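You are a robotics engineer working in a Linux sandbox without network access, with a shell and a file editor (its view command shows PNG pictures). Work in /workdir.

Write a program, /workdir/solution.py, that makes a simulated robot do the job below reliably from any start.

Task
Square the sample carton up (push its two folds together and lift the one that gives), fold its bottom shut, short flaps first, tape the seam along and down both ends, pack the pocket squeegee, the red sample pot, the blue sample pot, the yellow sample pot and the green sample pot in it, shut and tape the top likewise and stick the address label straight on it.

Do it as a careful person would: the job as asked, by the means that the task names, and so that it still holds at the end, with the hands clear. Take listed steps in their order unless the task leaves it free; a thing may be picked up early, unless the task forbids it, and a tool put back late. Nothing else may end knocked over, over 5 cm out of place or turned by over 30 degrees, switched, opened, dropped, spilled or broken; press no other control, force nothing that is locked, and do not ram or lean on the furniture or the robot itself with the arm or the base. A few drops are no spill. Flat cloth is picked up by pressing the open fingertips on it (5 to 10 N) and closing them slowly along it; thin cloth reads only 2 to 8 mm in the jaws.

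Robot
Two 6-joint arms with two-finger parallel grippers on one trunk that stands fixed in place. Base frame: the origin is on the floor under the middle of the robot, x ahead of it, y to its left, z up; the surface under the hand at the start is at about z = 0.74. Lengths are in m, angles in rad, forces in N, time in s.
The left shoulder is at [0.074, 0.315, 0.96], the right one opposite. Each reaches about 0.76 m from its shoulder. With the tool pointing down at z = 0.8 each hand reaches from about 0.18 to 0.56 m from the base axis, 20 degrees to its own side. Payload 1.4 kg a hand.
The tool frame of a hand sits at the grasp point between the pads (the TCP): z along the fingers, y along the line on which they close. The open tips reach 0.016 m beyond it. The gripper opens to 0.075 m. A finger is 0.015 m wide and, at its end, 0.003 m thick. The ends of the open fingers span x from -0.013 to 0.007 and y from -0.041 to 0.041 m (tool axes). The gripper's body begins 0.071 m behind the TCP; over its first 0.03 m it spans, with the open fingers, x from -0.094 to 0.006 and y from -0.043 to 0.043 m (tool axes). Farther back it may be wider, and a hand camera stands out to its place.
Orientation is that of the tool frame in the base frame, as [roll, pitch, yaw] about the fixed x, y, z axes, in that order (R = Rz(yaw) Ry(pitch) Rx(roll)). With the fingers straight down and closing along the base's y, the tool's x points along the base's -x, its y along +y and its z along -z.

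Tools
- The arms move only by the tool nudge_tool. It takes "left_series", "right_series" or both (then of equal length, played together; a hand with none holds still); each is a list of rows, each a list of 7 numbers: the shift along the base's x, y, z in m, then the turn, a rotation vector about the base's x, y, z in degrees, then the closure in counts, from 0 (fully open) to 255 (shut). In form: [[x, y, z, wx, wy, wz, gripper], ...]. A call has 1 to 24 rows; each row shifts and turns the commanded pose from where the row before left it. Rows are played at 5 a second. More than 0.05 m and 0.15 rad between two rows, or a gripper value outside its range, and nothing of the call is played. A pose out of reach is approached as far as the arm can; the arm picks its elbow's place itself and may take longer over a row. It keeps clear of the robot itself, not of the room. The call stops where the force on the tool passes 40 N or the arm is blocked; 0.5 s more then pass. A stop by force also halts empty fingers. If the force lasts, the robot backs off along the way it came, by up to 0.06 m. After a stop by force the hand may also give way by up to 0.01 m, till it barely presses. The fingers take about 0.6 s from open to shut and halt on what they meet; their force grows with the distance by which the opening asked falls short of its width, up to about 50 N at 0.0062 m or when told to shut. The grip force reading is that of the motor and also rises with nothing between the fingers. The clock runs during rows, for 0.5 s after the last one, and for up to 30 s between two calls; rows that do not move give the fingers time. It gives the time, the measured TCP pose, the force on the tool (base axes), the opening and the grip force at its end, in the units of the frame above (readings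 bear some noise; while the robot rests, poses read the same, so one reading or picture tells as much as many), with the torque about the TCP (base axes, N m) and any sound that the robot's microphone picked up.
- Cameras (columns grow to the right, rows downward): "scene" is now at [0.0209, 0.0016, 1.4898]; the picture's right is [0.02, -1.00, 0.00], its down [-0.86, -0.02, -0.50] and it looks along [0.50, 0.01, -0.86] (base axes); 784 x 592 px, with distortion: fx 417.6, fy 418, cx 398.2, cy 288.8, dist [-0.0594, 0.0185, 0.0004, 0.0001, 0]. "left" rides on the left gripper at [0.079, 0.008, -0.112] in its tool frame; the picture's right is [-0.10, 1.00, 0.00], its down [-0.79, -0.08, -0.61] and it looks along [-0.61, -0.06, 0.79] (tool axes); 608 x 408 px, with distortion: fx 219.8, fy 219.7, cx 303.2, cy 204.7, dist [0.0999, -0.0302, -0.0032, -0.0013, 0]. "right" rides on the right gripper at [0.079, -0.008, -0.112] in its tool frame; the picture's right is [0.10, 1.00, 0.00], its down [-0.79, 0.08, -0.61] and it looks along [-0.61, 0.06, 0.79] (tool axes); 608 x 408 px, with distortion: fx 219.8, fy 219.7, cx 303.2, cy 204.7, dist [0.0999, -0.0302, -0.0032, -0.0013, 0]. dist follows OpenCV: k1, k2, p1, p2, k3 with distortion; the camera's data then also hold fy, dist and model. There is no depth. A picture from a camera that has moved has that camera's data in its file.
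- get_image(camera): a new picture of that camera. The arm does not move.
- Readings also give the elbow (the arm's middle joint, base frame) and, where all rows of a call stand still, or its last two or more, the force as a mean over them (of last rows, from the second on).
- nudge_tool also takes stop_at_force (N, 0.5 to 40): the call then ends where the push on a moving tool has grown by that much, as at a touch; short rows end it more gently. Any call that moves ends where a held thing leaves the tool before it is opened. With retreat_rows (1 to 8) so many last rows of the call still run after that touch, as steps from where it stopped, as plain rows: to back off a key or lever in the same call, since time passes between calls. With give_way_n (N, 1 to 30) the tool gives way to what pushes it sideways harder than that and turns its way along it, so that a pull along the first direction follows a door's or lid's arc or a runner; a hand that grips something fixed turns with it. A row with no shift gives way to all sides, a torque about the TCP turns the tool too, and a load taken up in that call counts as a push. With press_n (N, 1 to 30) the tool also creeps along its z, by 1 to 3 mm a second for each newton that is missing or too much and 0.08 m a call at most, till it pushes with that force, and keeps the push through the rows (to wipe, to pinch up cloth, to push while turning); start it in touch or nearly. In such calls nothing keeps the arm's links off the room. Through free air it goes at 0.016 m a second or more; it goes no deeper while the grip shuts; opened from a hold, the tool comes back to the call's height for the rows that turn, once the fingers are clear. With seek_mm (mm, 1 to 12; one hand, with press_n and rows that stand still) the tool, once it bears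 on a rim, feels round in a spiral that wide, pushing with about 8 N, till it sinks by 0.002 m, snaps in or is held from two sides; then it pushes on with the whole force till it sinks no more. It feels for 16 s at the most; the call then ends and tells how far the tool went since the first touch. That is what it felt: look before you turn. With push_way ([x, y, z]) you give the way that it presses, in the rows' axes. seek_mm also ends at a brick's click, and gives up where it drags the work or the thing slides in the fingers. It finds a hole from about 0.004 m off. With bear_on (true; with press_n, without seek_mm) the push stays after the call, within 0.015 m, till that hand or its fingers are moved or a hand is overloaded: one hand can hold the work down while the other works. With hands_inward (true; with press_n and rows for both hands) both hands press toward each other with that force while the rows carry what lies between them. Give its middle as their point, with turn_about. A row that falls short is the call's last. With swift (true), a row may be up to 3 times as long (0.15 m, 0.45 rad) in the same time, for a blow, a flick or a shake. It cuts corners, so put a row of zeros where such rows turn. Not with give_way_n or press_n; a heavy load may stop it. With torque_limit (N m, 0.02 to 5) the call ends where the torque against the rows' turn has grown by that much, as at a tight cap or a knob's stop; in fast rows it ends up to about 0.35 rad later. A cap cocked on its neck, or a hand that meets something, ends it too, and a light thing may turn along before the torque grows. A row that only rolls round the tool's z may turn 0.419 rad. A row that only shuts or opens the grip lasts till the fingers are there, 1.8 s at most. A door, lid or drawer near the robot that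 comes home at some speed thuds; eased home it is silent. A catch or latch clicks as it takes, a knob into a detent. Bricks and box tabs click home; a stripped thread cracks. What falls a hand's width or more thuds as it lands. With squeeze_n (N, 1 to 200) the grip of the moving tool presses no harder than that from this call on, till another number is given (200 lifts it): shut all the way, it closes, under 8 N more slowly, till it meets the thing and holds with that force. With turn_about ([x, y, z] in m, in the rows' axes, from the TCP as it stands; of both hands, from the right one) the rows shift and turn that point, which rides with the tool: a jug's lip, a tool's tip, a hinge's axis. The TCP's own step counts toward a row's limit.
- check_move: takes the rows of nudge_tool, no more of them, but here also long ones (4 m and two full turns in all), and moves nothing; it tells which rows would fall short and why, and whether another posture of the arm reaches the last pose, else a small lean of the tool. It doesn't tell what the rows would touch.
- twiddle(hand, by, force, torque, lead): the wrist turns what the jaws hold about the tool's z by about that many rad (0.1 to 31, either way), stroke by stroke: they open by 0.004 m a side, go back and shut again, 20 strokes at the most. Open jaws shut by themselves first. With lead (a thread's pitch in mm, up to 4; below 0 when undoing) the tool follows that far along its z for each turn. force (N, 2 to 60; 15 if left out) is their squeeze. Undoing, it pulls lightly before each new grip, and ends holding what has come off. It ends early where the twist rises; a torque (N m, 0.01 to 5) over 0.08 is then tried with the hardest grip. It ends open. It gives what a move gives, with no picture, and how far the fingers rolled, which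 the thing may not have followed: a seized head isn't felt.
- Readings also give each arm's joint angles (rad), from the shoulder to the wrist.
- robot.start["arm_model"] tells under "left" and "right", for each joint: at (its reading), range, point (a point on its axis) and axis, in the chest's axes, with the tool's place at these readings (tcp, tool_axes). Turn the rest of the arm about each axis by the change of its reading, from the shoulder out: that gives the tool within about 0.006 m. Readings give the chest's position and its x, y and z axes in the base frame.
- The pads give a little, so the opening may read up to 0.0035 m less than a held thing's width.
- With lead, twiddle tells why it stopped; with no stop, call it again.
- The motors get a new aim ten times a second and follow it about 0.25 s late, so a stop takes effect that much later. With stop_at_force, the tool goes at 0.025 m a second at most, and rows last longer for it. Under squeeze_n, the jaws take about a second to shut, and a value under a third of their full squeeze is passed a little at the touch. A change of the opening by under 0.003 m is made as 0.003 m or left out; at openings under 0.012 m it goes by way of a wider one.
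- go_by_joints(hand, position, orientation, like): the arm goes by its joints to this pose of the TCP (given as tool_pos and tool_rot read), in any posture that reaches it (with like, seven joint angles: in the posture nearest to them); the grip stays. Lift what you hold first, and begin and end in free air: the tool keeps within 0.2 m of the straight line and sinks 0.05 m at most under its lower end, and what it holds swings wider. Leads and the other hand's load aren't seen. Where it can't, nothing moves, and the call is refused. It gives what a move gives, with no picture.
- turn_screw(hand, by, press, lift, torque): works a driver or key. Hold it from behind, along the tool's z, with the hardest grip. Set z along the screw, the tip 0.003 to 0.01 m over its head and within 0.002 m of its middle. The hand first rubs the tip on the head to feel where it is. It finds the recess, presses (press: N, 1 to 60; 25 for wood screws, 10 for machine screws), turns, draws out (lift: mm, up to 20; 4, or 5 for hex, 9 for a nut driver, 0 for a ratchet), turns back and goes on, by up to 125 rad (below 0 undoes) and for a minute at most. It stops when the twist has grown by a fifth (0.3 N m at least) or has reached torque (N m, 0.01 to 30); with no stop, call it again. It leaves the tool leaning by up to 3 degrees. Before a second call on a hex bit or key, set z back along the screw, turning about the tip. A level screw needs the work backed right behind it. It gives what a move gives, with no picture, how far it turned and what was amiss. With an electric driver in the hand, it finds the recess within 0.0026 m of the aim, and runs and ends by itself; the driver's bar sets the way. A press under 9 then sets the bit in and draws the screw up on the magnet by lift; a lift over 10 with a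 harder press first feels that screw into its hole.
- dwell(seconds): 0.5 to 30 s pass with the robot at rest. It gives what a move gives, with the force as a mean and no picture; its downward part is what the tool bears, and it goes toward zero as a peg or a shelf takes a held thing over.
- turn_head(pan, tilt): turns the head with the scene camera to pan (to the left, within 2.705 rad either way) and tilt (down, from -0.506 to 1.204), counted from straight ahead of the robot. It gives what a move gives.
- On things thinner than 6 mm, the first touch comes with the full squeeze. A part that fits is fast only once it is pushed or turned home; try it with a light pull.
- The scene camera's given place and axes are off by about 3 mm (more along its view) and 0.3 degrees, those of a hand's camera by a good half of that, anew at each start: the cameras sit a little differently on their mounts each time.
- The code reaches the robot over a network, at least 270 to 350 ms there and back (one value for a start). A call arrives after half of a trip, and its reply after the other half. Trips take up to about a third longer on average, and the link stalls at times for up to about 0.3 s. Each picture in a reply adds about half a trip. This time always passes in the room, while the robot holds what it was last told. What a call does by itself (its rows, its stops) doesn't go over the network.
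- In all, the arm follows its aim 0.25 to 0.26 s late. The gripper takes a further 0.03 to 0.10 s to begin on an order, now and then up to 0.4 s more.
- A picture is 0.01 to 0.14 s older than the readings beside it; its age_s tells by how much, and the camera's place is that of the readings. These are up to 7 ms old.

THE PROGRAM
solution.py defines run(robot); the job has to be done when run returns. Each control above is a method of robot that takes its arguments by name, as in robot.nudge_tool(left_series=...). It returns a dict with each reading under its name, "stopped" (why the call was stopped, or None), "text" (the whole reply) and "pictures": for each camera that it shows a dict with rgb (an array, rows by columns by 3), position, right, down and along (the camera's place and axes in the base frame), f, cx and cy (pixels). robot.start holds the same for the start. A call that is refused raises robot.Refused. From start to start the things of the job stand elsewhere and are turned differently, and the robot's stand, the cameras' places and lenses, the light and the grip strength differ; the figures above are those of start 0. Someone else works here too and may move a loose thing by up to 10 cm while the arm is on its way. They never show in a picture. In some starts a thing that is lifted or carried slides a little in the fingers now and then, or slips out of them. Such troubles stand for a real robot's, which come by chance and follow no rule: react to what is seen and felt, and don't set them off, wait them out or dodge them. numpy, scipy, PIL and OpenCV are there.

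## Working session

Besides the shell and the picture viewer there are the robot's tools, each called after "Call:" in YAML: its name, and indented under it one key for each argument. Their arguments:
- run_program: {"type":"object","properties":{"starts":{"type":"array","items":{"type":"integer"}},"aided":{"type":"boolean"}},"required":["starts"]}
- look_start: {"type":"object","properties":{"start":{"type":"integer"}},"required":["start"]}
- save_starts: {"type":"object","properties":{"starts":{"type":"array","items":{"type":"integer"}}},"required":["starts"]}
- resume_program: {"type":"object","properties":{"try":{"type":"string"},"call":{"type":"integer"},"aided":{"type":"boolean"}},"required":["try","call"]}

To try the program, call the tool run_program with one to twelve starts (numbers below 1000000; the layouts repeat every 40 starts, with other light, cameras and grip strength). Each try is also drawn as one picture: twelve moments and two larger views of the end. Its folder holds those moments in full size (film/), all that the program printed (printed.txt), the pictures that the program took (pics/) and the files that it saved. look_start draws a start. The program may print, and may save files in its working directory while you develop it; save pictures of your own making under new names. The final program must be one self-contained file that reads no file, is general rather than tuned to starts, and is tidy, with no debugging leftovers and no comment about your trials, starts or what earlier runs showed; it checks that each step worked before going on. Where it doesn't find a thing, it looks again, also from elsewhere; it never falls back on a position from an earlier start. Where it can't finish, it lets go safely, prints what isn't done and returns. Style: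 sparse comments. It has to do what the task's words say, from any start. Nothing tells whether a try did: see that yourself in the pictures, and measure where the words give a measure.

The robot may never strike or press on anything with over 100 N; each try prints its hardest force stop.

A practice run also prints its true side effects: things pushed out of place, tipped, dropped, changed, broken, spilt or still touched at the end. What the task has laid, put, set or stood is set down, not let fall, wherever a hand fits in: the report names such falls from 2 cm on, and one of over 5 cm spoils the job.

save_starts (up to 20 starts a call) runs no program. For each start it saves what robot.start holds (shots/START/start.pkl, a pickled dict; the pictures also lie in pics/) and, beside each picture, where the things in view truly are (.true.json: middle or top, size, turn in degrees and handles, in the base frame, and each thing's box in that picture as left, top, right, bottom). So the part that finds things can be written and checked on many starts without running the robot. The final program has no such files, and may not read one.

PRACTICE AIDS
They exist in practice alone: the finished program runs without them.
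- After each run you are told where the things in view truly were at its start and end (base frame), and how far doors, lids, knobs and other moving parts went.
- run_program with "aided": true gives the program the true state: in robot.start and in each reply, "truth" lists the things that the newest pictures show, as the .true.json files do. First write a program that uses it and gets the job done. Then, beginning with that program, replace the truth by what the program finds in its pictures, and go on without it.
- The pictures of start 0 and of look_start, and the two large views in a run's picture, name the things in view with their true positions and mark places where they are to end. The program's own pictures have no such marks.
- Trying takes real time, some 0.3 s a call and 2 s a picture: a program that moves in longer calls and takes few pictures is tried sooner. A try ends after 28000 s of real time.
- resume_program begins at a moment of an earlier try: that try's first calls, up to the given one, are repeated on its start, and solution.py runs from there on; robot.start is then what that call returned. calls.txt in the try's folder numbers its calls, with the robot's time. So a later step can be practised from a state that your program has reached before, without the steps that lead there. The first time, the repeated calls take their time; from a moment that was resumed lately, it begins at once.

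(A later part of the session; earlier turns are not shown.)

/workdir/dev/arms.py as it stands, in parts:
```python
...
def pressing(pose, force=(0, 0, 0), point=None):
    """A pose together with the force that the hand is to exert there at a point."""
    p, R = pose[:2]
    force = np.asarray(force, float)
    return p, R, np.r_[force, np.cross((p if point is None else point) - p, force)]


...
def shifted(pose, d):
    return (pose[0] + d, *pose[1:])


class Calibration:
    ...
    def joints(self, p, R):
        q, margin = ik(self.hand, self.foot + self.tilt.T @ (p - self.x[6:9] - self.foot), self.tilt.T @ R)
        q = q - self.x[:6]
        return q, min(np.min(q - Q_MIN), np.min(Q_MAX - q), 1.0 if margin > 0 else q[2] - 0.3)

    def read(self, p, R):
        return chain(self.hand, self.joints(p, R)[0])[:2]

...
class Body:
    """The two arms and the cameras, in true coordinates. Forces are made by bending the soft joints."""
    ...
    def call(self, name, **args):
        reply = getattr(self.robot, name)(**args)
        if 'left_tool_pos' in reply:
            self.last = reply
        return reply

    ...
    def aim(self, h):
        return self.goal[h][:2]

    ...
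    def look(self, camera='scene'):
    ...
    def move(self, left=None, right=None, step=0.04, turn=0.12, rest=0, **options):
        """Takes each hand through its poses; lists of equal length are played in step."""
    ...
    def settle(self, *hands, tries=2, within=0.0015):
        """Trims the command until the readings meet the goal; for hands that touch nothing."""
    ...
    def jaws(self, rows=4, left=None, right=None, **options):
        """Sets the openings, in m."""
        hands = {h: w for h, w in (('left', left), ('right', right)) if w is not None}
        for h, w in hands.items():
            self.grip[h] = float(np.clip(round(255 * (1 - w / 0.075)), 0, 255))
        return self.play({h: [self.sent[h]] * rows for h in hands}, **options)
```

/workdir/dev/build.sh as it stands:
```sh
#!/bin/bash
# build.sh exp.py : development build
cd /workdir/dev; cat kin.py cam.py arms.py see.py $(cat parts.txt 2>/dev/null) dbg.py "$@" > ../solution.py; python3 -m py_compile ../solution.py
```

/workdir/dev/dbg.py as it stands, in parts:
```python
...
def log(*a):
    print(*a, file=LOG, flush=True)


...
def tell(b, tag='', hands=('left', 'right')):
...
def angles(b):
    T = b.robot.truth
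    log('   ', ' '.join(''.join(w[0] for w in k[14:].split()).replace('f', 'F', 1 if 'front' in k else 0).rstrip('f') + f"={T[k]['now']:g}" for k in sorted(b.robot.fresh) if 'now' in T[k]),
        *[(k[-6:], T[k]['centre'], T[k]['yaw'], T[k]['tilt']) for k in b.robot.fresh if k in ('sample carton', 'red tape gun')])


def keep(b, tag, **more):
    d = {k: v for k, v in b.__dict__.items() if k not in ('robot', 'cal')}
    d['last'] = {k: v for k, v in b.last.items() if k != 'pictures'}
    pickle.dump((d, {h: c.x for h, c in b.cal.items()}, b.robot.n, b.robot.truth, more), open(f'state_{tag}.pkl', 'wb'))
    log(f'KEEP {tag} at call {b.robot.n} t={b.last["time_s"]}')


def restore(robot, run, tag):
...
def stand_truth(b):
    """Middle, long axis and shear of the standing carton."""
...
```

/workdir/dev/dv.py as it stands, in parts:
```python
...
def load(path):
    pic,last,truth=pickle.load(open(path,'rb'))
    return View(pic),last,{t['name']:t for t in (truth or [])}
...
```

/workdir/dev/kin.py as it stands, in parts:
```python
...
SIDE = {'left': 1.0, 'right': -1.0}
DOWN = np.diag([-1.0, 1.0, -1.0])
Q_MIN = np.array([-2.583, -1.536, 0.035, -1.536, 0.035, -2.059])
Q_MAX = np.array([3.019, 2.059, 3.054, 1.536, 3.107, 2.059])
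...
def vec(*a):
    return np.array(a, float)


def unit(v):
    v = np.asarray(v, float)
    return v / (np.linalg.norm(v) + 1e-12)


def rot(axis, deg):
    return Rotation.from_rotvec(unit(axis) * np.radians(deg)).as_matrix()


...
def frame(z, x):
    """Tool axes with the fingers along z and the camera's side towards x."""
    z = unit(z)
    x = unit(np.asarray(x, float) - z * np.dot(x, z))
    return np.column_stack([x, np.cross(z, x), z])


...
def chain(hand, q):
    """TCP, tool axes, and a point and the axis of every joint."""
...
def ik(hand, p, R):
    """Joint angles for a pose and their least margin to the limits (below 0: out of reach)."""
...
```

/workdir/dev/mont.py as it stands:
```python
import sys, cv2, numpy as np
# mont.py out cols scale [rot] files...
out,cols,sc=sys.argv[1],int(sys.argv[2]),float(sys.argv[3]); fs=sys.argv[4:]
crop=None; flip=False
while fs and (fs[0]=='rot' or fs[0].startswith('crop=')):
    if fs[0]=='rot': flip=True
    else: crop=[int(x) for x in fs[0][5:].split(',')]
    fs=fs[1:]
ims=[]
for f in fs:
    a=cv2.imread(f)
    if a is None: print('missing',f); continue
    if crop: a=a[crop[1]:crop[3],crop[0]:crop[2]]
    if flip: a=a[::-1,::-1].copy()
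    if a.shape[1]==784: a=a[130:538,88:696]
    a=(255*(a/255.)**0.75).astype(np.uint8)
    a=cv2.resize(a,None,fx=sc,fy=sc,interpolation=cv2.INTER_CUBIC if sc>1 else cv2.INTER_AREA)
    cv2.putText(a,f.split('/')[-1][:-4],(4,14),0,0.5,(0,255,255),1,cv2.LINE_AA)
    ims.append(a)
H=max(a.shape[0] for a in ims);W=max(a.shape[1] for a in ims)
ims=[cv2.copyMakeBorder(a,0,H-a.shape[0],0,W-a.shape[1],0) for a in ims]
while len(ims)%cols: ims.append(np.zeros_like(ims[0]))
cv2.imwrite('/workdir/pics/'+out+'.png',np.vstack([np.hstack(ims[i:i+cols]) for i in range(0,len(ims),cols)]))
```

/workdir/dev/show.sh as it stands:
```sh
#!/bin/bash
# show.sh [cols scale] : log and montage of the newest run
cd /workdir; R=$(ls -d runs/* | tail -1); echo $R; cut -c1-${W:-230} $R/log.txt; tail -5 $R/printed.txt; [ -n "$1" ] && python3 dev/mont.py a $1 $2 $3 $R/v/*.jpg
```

```bash
cd /workdir/dev; cat > k1.py <<'E'
from dv import *
def gun_R(lean, az=0.0):
    return rot(Z, az) @ rot(Y, -lean) @ np.column_stack([-Z, X, -Y])
def path(h,c,top,az,alpha,gx=-0.055):
    GR = rot(Y, -alpha) @ DOWN @ rot(Z,180)
    GP = vec(gx-0.139, 0.032, -0.004)
    d=rot(Z,az)@X; out=[]
    for s,z,lean in ((0.121,-0.05,5),(0.121,0.01,10),(0,0.012,15),(-0.11,0.012,45),(-0.121,-0.055,50),(-0.121,-0.055,30)):
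        G=gun_R(lean,az); r=vec(c[0],c[1],top+z)+s*d
        q,m=ik(h,r+G@GP,G@GR); P=chain(h,q)[2]
        seg=np.array([P[2]+t*(P[3]-P[2]) for t in np.linspace(0,1,8)]+[P[4]])
        out.append((q,m,np.hypot(seg[:,0],seg[:,1]).min()))
    return out
if __name__=='__main__':
    for alpha in (0,15,30):
        for c in ((0.38,-0.12),(0.44,-0.12),(0.38,-0.03),(0.44,-0.03),(0.5,-0.07)):
            s=''
            for az in (-90,-75,-60,-45,-30):
                o=path("right",c,0.85,az,alpha)+path("right",c,0.92,az,alpha)
                k=int(np.argmin([x[1] for x in o])); q=o[k][0]; j=int(np.argmin(np.minimum(q-Q_MIN,Q_MAX-q)))
                s+=f' | {az}: {o[k][1]:5.2f} (p{k} j{j+1}) post {min(x[2] for x in o):.2f}'
            print(alpha,c,s)
E
python3 k1.py; python3 -c "
import pickle
d=pickle.load(open('/workdir/runs/028_start16/state_short.pkl','rb')); print(d[3]['red tape gun'], d[3]['label feeder'])"
```

```text
0 (0.38, -0.12)  | -90:  0.09 (p0 j3) post 0.15 | -75:  0.18 (p0 j3) post 0.12 | -60:  0.24 (p4 j4) post 0.09 | -45:  0.07 (p4 j4) post 0.07 | -30: -0.10 (p4 j4) post 0.13
0 (0.44, -0.12)  | -90:  0.27 (p0 j3) post 0.18 | -75:  0.39 (p0 j3) post 0.16 | -60:  0.27 (p4 j4) post 0.14 | -45:  0.09 (p4 j4) post 0.13 | -30: -0.08 (p4 j4) post 0.16
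0 (0.38, -0.03)  | -90:  0.22 (p0 j3) post 0.14 | -75:  0.26 (p0 j3) post 0.11 | -60:  0.39 (p0 j3) post 0.09 | -45:  0.26 (p4 j4) post 0.07 | -30:  0.08 (p4 j4) post 0.06
0 (0.44, -0.03)  | -90:  0.09 (p10 j5) post 0.17 | -75:  0.46 (p0 j3) post 0.14 | -60:  0.48 (p4 j4) post 0.12 | -45:  0.28 (p4 j4) post 0.11 | -30:  0.09 (p4 j4) post 0.12
0 (0.5, -0.07)  | -90:  0.20 (p10 j5) post 0.20 | -75:  0.51 (p0 j4) post 0.18 | -60:  0.43 (p4 j4) post 0.17 | -45:  0.23 (p4 j4) post 0.17 | -30:  0.06 (p4 j4) post 0.19
15 (0.38, -0.12)  | -90:  0.18 (p4 j5) post 0.16 | -75:  0.29 (p4 j5) post 0.12 | -60:  0.41 (p4 j5) post 0.09 | -45:  0.44 (p5 j3) post 0.05 | -30:  0.20 (p4 j3) post 0.10
15 (0.44, -0.12)  | -90:  0.18 (p9 j5) post 0.18 | -75:  0.40 (p4 j5) post 0.16 | -60:  0.56 (p4 j5) post 0.13 | -45:  0.50 (p5 j3) post 0.11 | -30:  0.19 (p4 j3) post 0.13
15 (0.38, -0.03)  | -90: -0.67 (p10 j5) post 0.14 | -75:  0.20 (p9 j5) post 0.11 | -60:  0.40 (p4 j5) post 0.08 | -45:  0.56 (p4 j5) post 0.06 | -30:  0.49 (p5 j3) post 0.03
15 (0.44, -0.03)  | -90: -0.63 (p9 j3) post 0.17 | -75:  0.15 (p9 j5) post 0.14 | -60:  0.51 (p4 j5) post 0.12 | -45:  0.70 (p4 j5) post 0.10 | -30:  0.54 (p4 j3) post 0.09
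15 (0.5, -0.07)  | -90: -0.42 (p9 j3) post 0.20 | -75:  0.34 (p9 j5) post 0.18 | -60:  0.65 (p4 j5) post 0.16 | -45:  0.67 (p4 j4) post 0.15 | -30:  0.44 (p4 j3) post 0.16
30 (0.38, -0.12)  | -90: -0.71 (p9 j4) post 0.16 | -75:  0.08 (p9 j4) post 0.13 | -60:  0.36 (p4 j5) post 0.09 | -45:  0.44 (p4 j5) post 0.06 | -30:  0.47 (p4 j3) post 0.06
30 (0.44, -0.12)  | -90: -0.76 (p9 j4) post 0.19 | -75:  0.09 (p9 j5) post 0.16 | -60:  0.45 (p4 j5) post 0.13 | -45:  0.58 (p4 j5) post 0.11 | -30:  0.42 (p4 j3) post 0.10
30 (0.38, -0.03)  | -90: -1.60 (p10 j4) post 0.15 | -75: -0.74 (p9 j4) post 0.12 | -60:  0.11 (p9 j5) post 0.09 | -45:  0.44 (p4 j5) post 0.06 | -30:  0.58 (p4 j5) post 0.04
30 (0.44, -0.03)  | -90: -1.64 (p10 j4) post 0.17 | -75: -0.71 (p9 j4) post 0.15 | -60:  0.15 (p9 j5) post 0.12 | -45:  0.55 (p4 j5) post 0.10 | -30:  0.41 (p7 j4) post 0.08
30 (0.5, -0.07)  | -90: -1.33 (p10 j4) post 0.20 | -75: -0.43 (p9 j3) post 0.18 | -60:  0.41 (p9 j5) post 0.16 | -45:  0.37 (p7 j4) post 0.14 | -30:  0.01 (p7 j3) post 0.14
{'name': 'red tape gun', 'centre': [0.407, -0.555, 0.769], 'size': [0.307, 0.125, 0.058], 'yaw': 7.0, 'tilt': 0, 'foot_top_z': [0.74, 0.798], 'handles': [[0.317, -0.583, 0.769]]} {'name': 'label feeder', 'centre': [0.509, -0.394, 0.777], 'size': [0.12, 0.118, 0.075], 'yaw': -91.0, 'tilt': 0, 'foot_top_z': [0.74, 0.815]}
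```

```bash
cd /workdir/dev; cat > job.py <<'E'


HALF_L, HALF_W = 0.107, 0.0765
TIP = vec(-0.003, 0, 0.016)


def leaning(toward, deg, camera):
    """Tool axes for fingers that point down while the hand leans toward a level direction."""
    a = np.radians(deg)
    return frame(-unit(toward) * np.sin(a) - Z * np.cos(a), camera)


def touch(point, R, force=(0, 0, 0), tip=TIP):
    return pressing((point - R @ tip, R), force, point)


def both(body, poses, **options):
    return body.move(**{h: [p[h] for p in poses] for h in SIDE}, **options)


def clamp(c, u, pitch, force=0.0, gap=0.0):
    """Both closed hands on the end walls of a carton with middle c and long axis u (to the right)."""
    poses = {}
    for h in SIDE:
        n = -SIDE[h] * u
        R = rot(u, pitch) @ leaning(n, 42, np.cross(u, Z))
        poses[h] = touch(c + (HALF_L + gap) * n, R, -force * n, vec(-0.003, 0, 0.0165))
    return poses


def short_flap(h, rim, u, a, moment=0.0):
    n, near, t = -SIDE[h] * u, np.cross(u, Z), np.radians(a)
    out, r = n * np.cos(t) + Z * np.sin(t), np.interp(a, (80, 135), (0.06, 0.042))
    point = rim + HALF_L * n + r * (Z * np.cos(t) - n * np.sin(t)) + 0.003 * out + 0.032 * near
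    return touch(point, leaning(n, np.interp(a, (0, 90, 135), (35, 28, 16)), near), -moment / r * out)


def fold_short(body, rim, u):
    def at(a, loaded=True):
        return {h: short_flap(h, rim, u, a, loaded * np.interp(a, (-5, 0, 30, 140), (0, 0.08, 0.2, 0.42))) for h in SIDE}
    both(body, [at(-25)])
    body.settle('left', 'right')
    both(body, [at(a) for a in range(-15, 136, 10)], step=0.012)
    tell(body, 'short deep'); body.look(); angles(body)
    body.call('dwell', seconds=30)
    both(body, [at(a, max(0.0, (a - 85) / 50)) for a in range(125, 54, -10)], step=0.015)
    both(body, [{h: shifted(p, 0.06 * Z - 0.05 * SIDE[h] * u) for h, p in at(55, 0).items()}])


def long_flaps(rim, u, far, near, load=1.0):
    """The left hand's outer finger on the far flap and the right hand's tips on the near one."""
    w, poses = np.cross(Z, u), {}
    for h, a, n in (('left', far, w), ('right', near, -w)):
        t = np.radians(a)
        out = n * np.cos(t) + Z * np.sin(t)
        s = np.interp(min(far, near), (40, 80), (0.0, -0.025) if h == 'left' else (0.015, 0.045))
        point = rim + 0.004 * Z + HALF_W * n + 0.058 * (Z * np.cos(t) - n * np.sin(t)) + 0.002 * out + s * u
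        force = -load * np.interp(a, (-5, 0, 30, 90), (0, 1.5, 4.5, 7.5)) * out
        if h == 'left':
            R = leaning(-u, 35, -u)
            poses[h] = touch(point, R, force, vec(0.007, 0, 0.016) + 0.018 * R.T @ w)
        else:
            poses[h] = touch(point, rot(u, 20) @ leaning(u, 42, -w), force)
    return poses


def holding(rim, u, s, force):
    return touch(rim + 0.006 * Z + s * u, leaning(-u, 35, -u), -force * Z, vec(0.007, 0, 0.016))


def fold_long(body, rim, u):
    start = long_flaps(rim, u, -12, -20, 0)
    body.jaws(left=0.036, rows=1)
    both(body, [{h: shifted(p, 0.05 * Z) for h, p in start.items()}])
    both(body, [start], step=0.015)
    body.settle('left', 'right')
    tell(body, 'long ready'); body.look(); angles(body)
    both(body, [long_flaps(rim, u, a, a) for a in range(0, 41, 10)], step=0.012)
    tell(body, 'long 40'); body.look(); angles(body)
    both(body, [long_flaps(rim, u, a, b) for a, b in ((45, 55), (52, 70), (60, 82), (70, 90), (80, 90), (90, 90))], step=0.012)
    tell(body, 'long 90'); body.look(); angles(body)
    p = body.aim('right')
    body.move(left=holding(rim, u, -0.025, 18), right=p, step=0.012)
    body.move(right=shifted(p, 0.08 * Z + 0.06 * u))
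    tell(body, 'held'); body.look(); angles(body)
E
echo job.py > parts.txt
cat > e17.py <<'E'


def standing(b):
    P = stand_truth(b)
    u = unit((P['right'] - P['left']) * vec(1, 1, 0))
    return vec(*(0.5 * (P['left'] + P['right']))[:2], 0.913), u


def run(robot):
    b, m = restore(robot, '027_start16', 'inv')
    c, u = vec(0.4045, -0.08, 0.87), rot(Z, -88.7) @ X
    c1, u1 = vec(0.42, -0.09, 0.87), rot(Z, -70) @ X
    both(b, [clamp(c, u, 15, 0, 0.02)]); b.settle('left', 'right')
    both(b, [clamp(c, u, 15), clamp(c, u, 15, 6), clamp(c + 0.02 * Z, u, 15, 6), clamp(c1 + 0.02 * Z, u1, 15, 6), clamp(c1 - 0.002 * Z, u1, 15, 6), clamp(c1, u1, 15), clamp(c1, u1, 15, 0, 0.03), clamp(c1 + 0.1 * Z, u1, 15, 0, 0.06)], step=0.012, turn=0.05)
    b.look(); angles(b)
    rim, u = standing(b); log(rim, u)
    fold_short(b, rim, u)
    b.look(); angles(b)
    rim, u = standing(b); log(rim, u)
    keep(b, 'short', rim=rim, u=u)
    fold_long(b, rim, u)
    keep(b, 'held', rim=rim, u=u)
E
./build.sh e17.py
```

```text
(no output)
```

Call:
resume_program:
  try: "027_start16"
  call: 123
  aided: true

```text
start 16: the program ran to its end; ended at 356 s after 29 calls; force stops 0; side effects: parcel left bottom is still touched; parcel front bottom is still touched; picture: runs/029_start16/film.png
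truly, at the start (base frame, m): sample carton middle [0.407, -0.03, 0.742], turned -85.0 degrees; pocket squeegee middle [0.456, 0.258, 0.755], turned 105.0 degrees; sample carton inside top [0.363, -0.034, 0.818], turned -85.0 degrees; red sample pot middle [0.387, 0.2, 0.765], turned 90.0 degrees; blue sample pot middle [0.37, 0.285, 0.765], turned 99.0 degrees; yellow sample pot middle [0.304, 0.183, 0.765], turned 108.0 degrees; green sample pot middle [0.287, 0.268, 0.765], turned 117.0 degrees; address label middle [0.483, -0.394, 0.815], turned -91.0 degrees; sample carton front bottom flap middle [0.319, -0.038, 0.742], turned to 0.0 degrees (shut 90.0, open 0.0); sample carton left bottom flap middle [0.32, -0.007, 0.748], turned to 0.0 degrees (shut 90.0, open 0.0); sample carton back bottom flap middle [0.331, -0.187, 0.751], turned to 0.0 degrees (shut 90.0, open 0.0); goods tray middle [0.379, 0.243, 0.746], turned 102.0 degrees; sample carton left wall middle [0.405, 0.0, 0.748], turned to 2.0 degrees (shut 90.0, open 0.0); sample carton back wall middle [0.419, -0.18, 0.751], turned to 178.0 degrees (shut 90.0, open 0.0); sample carton left top flap middle [0.49, 0.006, 0.748], turned to 0.0 degrees (shut 90.0, open 0.0); sample carton front top flap middle [0.496, -0.023, 0.742], turned to 0.0 degrees (shut 90.0, open 0.0)
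truly, at the end (base frame, m): sample carton middle [0.397, -0.09, 0.868], turned -63.0 degrees; pocket squeegee middle [0.456, 0.258, 0.755], turned 105.0 degrees; red sample pot middle [0.387, 0.2, 0.765], turned 90.0 degrees; yellow sample pot middle [0.304, 0.183, 0.765], turned 108.0 degrees; green sample pot middle [0.287, 0.268, 0.765], turned 117.0 degrees; address label middle [0.483, -0.394, 0.815], turned -91.0 degrees; sample carton left wall middle [0.423, 0.025, 0.866], turned to 77.2 degrees (shut 90.0, open 0.0); sample carton right bottom flap middle [0.518, -0.164, 0.956], turned to 1.4 degrees (shut 90.0, open 0.0); sample carton left bottom flap middle [0.422, 0.027, 0.951], turned to -1.8 degrees (shut 90.0, open 0.0); sample carton left top flap middle [0.424, 0.023, 0.781], turned to 0.4 degrees (shut 90.0, open 0.0); sample carton front bottom flap middle [0.396, -0.088, 0.957], turned to 0.7 degrees (shut 90.0, open 0.0); sample carton front top flap middle [0.401, -0.09, 0.78], turned to 5.9 degrees (shut 90.0, open 0.0); sample carton back wall middle [0.545, -0.052, 0.869], turned to 102.8 degrees (shut 90.0, open 0.0); sample carton right wall middle [0.519, -0.166, 0.871], turned to 77.2 degrees (shut 90.0, open 0.0); sample carton back bottom flap middle [0.546, -0.05, 0.957], turned to -1.4 degrees (shut 90.0, open 0.0); sample carton back top flap middle [0.546, -0.054, 0.78], turned to 0.3 degrees (shut 90.0, open 0.0)
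truly, parts that move: sample carton front bottom flap turns from 90 (shut) to 0 (open) degrees: 0 at the start, -4.2 to 4.3 on the way, 0.7 at the end; sample carton left bottom flap turns from 90 (shut) to 0 (open) degrees: 0 at the start, -1.9 to 8.3 on the way, -1.8 at the end; sample carton back bottom flap turns from 90 (shut) to 0 (open) degrees: 0 at the start, -4.5 to 0 on the way, -1.4 at the end; sample carton left wall turns from 90 (shut) to 0 (open) degrees: 2 at the start, 2 to 135 on the way, 77.2 at the end; sample carton back wall turns from 90 (shut) to 0 (open) degrees: 178 at the start, 45 to 178 on the way, 102.8 at the end; sample carton left top flap turns from 90 (shut) to 0 (open) degrees: 0 at the start, 0 to 1.3 on the way, 0.4 at the end; sample carton front top flap turns from 90 (shut) to 0 (open) degrees: 0 at the start, -1 to 5.9 on the way, 5.9 at the end; sample carton right bottom flap turns from 90 (shut) to 0 (open) degrees: -0 at the start, -0.3 to 7.9 on the way, 1.4 at the end
```

```bash
/workdir/dev/show.sh 4 0.6
```

```text
runs/029_start16
    bb=0 Fb=0.4 lb=0 lt=1.3 lw=89.7 rb=-0 rw=89.7 ('carton', [0.349, -0.118, 0.866], -70.0, 90)
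[ 0.421 -0.092  0.913] [ 0.347  -0.9379  0.    ]
#134 t=297.2 short deep | l [353. -10. 914.] lag [-7. 20. 14.] [ 2.5  1.4 -0.5] F [-3.  3. 14.] w 0.0 | r [ 399. -205.  918.] lag [-17. -26.  17.] [-4.3  2.3 -0.3] F [-1.  1. 10.] w 0.0
    bb=-0.5 bw=46.5 Fb=-1.4 lb=1.5 lw=133.5 rb=-0.3 rt=-0 rw=133.5 ('carton', [0.32, -0.129, 0.866], -112.0, 90)
    bb=-1.2 bw=83 Fb=-1.2 lb=2.3 lw=97 rb=1.4 rw=97 ('carton', [0.372, -0.139, 0.866], -69.0, 90)
[ 0.44   -0.1035  0.913 ] [ 0.3568 -0.9342  0.    ]
KEEP short at call 139 t=334.1
  #141 nudge_tool ["left hand out of reach, approached as far as the arm can: row 11 (row 11: the arm can't take that pose from this posture; short by 0.004 m and 0.052 rad)"]
#144 t=343.4 long ready | l [472. -50. 940.] lag [-34.  25. -51.] [ 5.1  7.1 -0.1] F [-8.  5. -2.] w 36.0 | r [ 346. -165.  988.] lag [-5. -0.  7.] [-0.1  3.   0. ] F [-3.  1. -2.] w 0.0
    bb=-1.5 bt=1.2 bw=88.7 Fb=-1.2 lb=2.3 lw=91.3 rb=1.4 rw=91.3 ('carton', [0.376, -0.095, 0.867], -79.0, 90)
#146 t=347.0 long 40 | l [431. -78. 945.] lag [-29.  14. -35.] [ 5.4  9.1 -0.5] F [11. -6.  2.] w 35.8 | r [ 406. -146.  993.] lag [ 2. -2. 21.] [ 0.6 -0.6 -0.3] F [-6. -2.  5.] w 0.0
    bb=-1.5 bw=102.5 Fb=2.1 Ft=-0.3 lb=2.2 lw=77.5 rb=1.4 rw=77.5 ('carton', [0.404, -0.087, 0.866], -65.0, 90)
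#148 t=350.8 long 90 | l [423. -48. 896.] lag [ -8.  29. -40.] [7.4 6.6 3.2] F [ 6. -1.  2.] w 35.7 | r [ 409. -148.  990.] lag [-27.  17.  61.] [ 6.7  7.1 -0.9] F [-5. -3. 20.] w 0.0
    bb=-1.4 bw=103.6 Fb=2.1 Ft=-1 lb=2.1 lt=0.4 lw=76.4 rb=1.4 rw=76.4 ('carton', [0.405, -0.085, 0.866], -64.0, 90)
  #151 nudge_tool ['right hand out of reach, approached as far as the arm can: row 3 (row 3: joint 4 at its end (1 is at the shoulder); short by 0.035 m and 0.087 rad)']
#151 t=354.8 held | l [392. -18. 873.] lag [-38.  59. -63.] [16.1 12.6  3.3] F [ 3. -0. 10.] w 36.0 | r [ 461. -202. 1005.] lag [0. 0. 0.] [0. 0. 0.] F [-10.   1.  -5.] w 0.0
    bb=-1.4 bw=102.8 Fb=0.7 Ft=5.9 lb=-1.8 lt=0.4 lw=77.2 rb=1.4 rw=77.2 ('carton', [0.397, -0.09, 0.868], -63.0, 90)
KEEP held at call 152 t=354.8
```

View /workdir/pics/a.png

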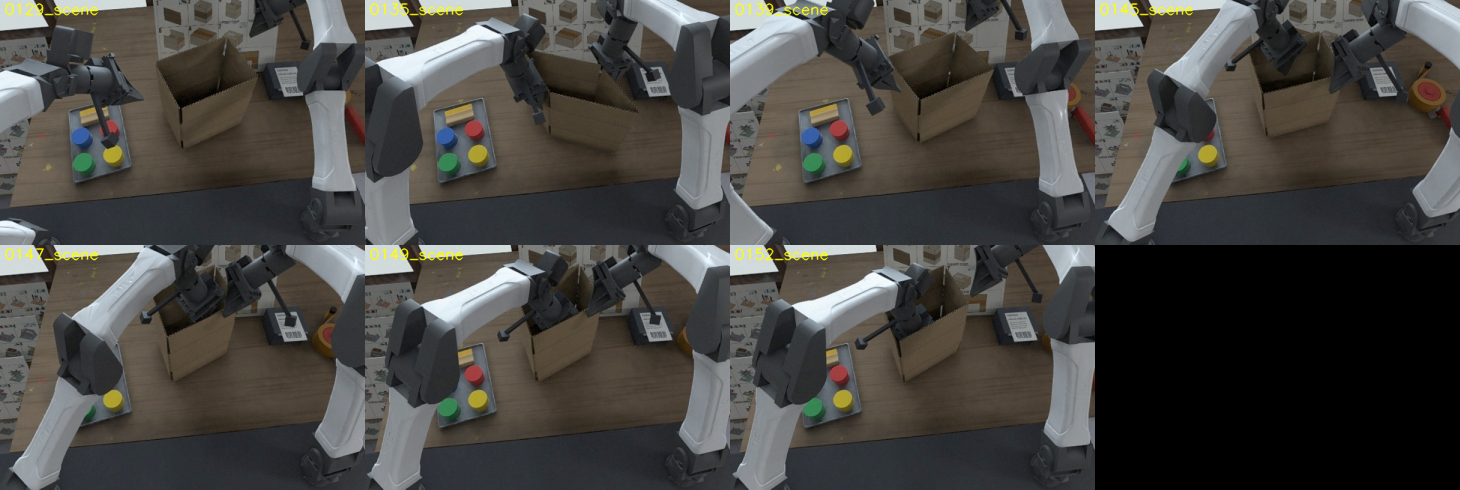

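```bash
cd /workdir/dev; cat >> dbg.py <<'E'


_move = Body.move


def _dbg_move(self, left=None, right=None, **kw):
    for h, w in (('left', left), ('right', right)):
        if w is None: continue
        w = w if isinstance(w, list) else [w]
        ms = [self.cal[h].joints(*p[:2]) for p in w]
        k = int(np.argmin([m for _, m in ms])); q, m = ms[k]
        if m < 0.08:
            log(f'  !! #{self.robot.n + 1} {h} margin {m:.2f} at {k}/{len(w)} j{int(np.argmin(np.minimum(q - Q_MIN, Q_MAX - q))) + 1} {w[k][0].round(3)}')
    return _move(self, left=left, right=right, **kw)


Body.move = _dbg_move
E
python3 - <<'E'
s=open('job.py').read()
a=s.index('def long_flaps'); b=s.index('def fold_long')
s=s[:a]+'''def long_flaps(rim, u, near, far, load=1.0):
    """The left hand's outer finger on the near flap and the right hand's tips on the far one."""
    w, poses = np.cross(Z, u), {}
    for h, a, n in (('left', near, -w), ('right', far, w)):
        t = np.radians(a)
        out = n * np.cos(t) + Z * np.sin(t)
        s = np.interp(min(far, near), (40, 80), (0.0, -0.025) if h == 'left' else (0.015, 0.045))
        point = rim + 0.004 * Z + HALF_W * n + 0.058 * (Z * np.cos(t) - n * np.sin(t)) + 0.002 * out + s * u
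        force = -load * np.interp(a, (-5, 0, 30, 90), (0, 1.5, 4.5, 7.5)) * out
        if h == 'left':
            R = leaning(-u, 40, -u)
            poses[h] = touch(point, R, force, vec(0.007, 0, 0.016) - 0.018 * R.T @ w)
        else:
            poses[h] = touch(point, leaning(vec(0.1, -1, 0), 48, -X), force, vec(0.007, 0, 0.016))
    return poses


def holding(rim, u, s, force):
    return touch(rim + 0.006 * Z + s * u, leaning(-u, 40, -u), -force * Z, vec(0.007, 0, 0.016))


'''+s[b:]
s=s.replace("shifted(p, 0.05 * Z) for h, p in start","shifted(p, 0.035 * Z) for h, p in start").replace("shifted(p, 0.08 * Z + 0.06 * u)","shifted(p, 0.05 * Z - 0.08 * Y)")
open('job.py','w').write(s)
E
cat > k4.py <<'E'
from dv import *
exec(open('job.py').read())
for c,az in (((0.42,-0.09),-70),((0.40,-0.09),-75),((0.43,-0.05),-65)):
    rim,u=vec(*c,0.913),rot(Z,az)@X
    for h in SIDE:
        print(c,az,h,[round(float(ik(h,*shifted(long_flaps(rim,u,a,b)[h],dz*Z)[:2])[1]),2) for a,b,dz in ((-12,-20,.035),(-12,-20,0),(0,0,0),(40,40,0),(90,90,0))])
rim,u=vec(0.4045,-0.08,0.913),rot(Z,-89)@X
for h in SIDE: print([round(float(ik(h,*short_flap(h,rim,u,a)[:2])[1]),2) for a in (-25,0,45,90,135)])
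E
python3 k4.py
```

```text
(0.42, -0.09) -70 left [0.56, 0.77, 0.72, 0.66, 0.97]
(0.42, -0.09) -70 right [-0.41, -0.27, -0.11, 0.2, 0.32]
(0.4, -0.09) -75 left [0.68, 0.87, 0.84, 0.75, 1.0]
(0.4, -0.09) -75 right [-0.24, -0.11, 0.03, 0.28, 0.4]
(0.43, -0.05) -65 left [0.73, 0.9, 0.88, 0.84, 1.06]
(0.43, -0.05) -65 right [-0.52, -0.38, -0.22, 0.16, 0.37]
[0.56, 0.56, 0.58, 0.66, 0.54]
[0.23, 0.26, 0.39, 0.55, 0.55]
```

```bash
cd /workdir; ls dev; wc -l dev/*.py
```

```text
arms.py
build.sh
cal1.pkl
cal1.py
cal2.py
cam.py
core0.py
dbg.py
dv.py
e1.py
e10.py
e11.py
e12.py
e13.py
e14.py
e15.py
e16.py
e17.py
e2.py
e3.py
e4.py
e5.py
e6.py
e7.py
e8.py
e9.py
job.py
k1.py
k2.py
k3.py
k4.py
kin.py
mont.py
parts.txt
see.py
show.sh
t1.py
t2.py
t3.py
  174 dev/arms.py
   66 dev/cal1.py
   29 dev/cal2.py
   37 dev/cam.py
   56 dev/core0.py
  159 dev/dbg.py
   33 dev/dv.py
   34 dev/e1.py
   34 dev/e10.py
   34 dev/e11.py
   33 dev/e12.py
   38 dev/e13.py
   53 dev/e14.py
   38 dev/e15.py
   27 dev/e16.py
   22 dev/e17.py
   31 dev/e2.py
   12 dev/e3.py
   33 dev/e4.py
   57 dev/e5.py
   26 dev/e6.py
   59 dev/e7.py
   26 dev/e8.py
   37 dev/e9.py
   85 dev/job.py
   22 dev/k1.py
   18 dev/k2.py
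   13 dev/k3.py
    8 dev/k4.py
   98 dev/kin.py
   23 dev/mont.py
  263 dev/see.py
   14 dev/t1.py
   24 dev/t2.py
   15 dev/t3.py
 1731 total
```

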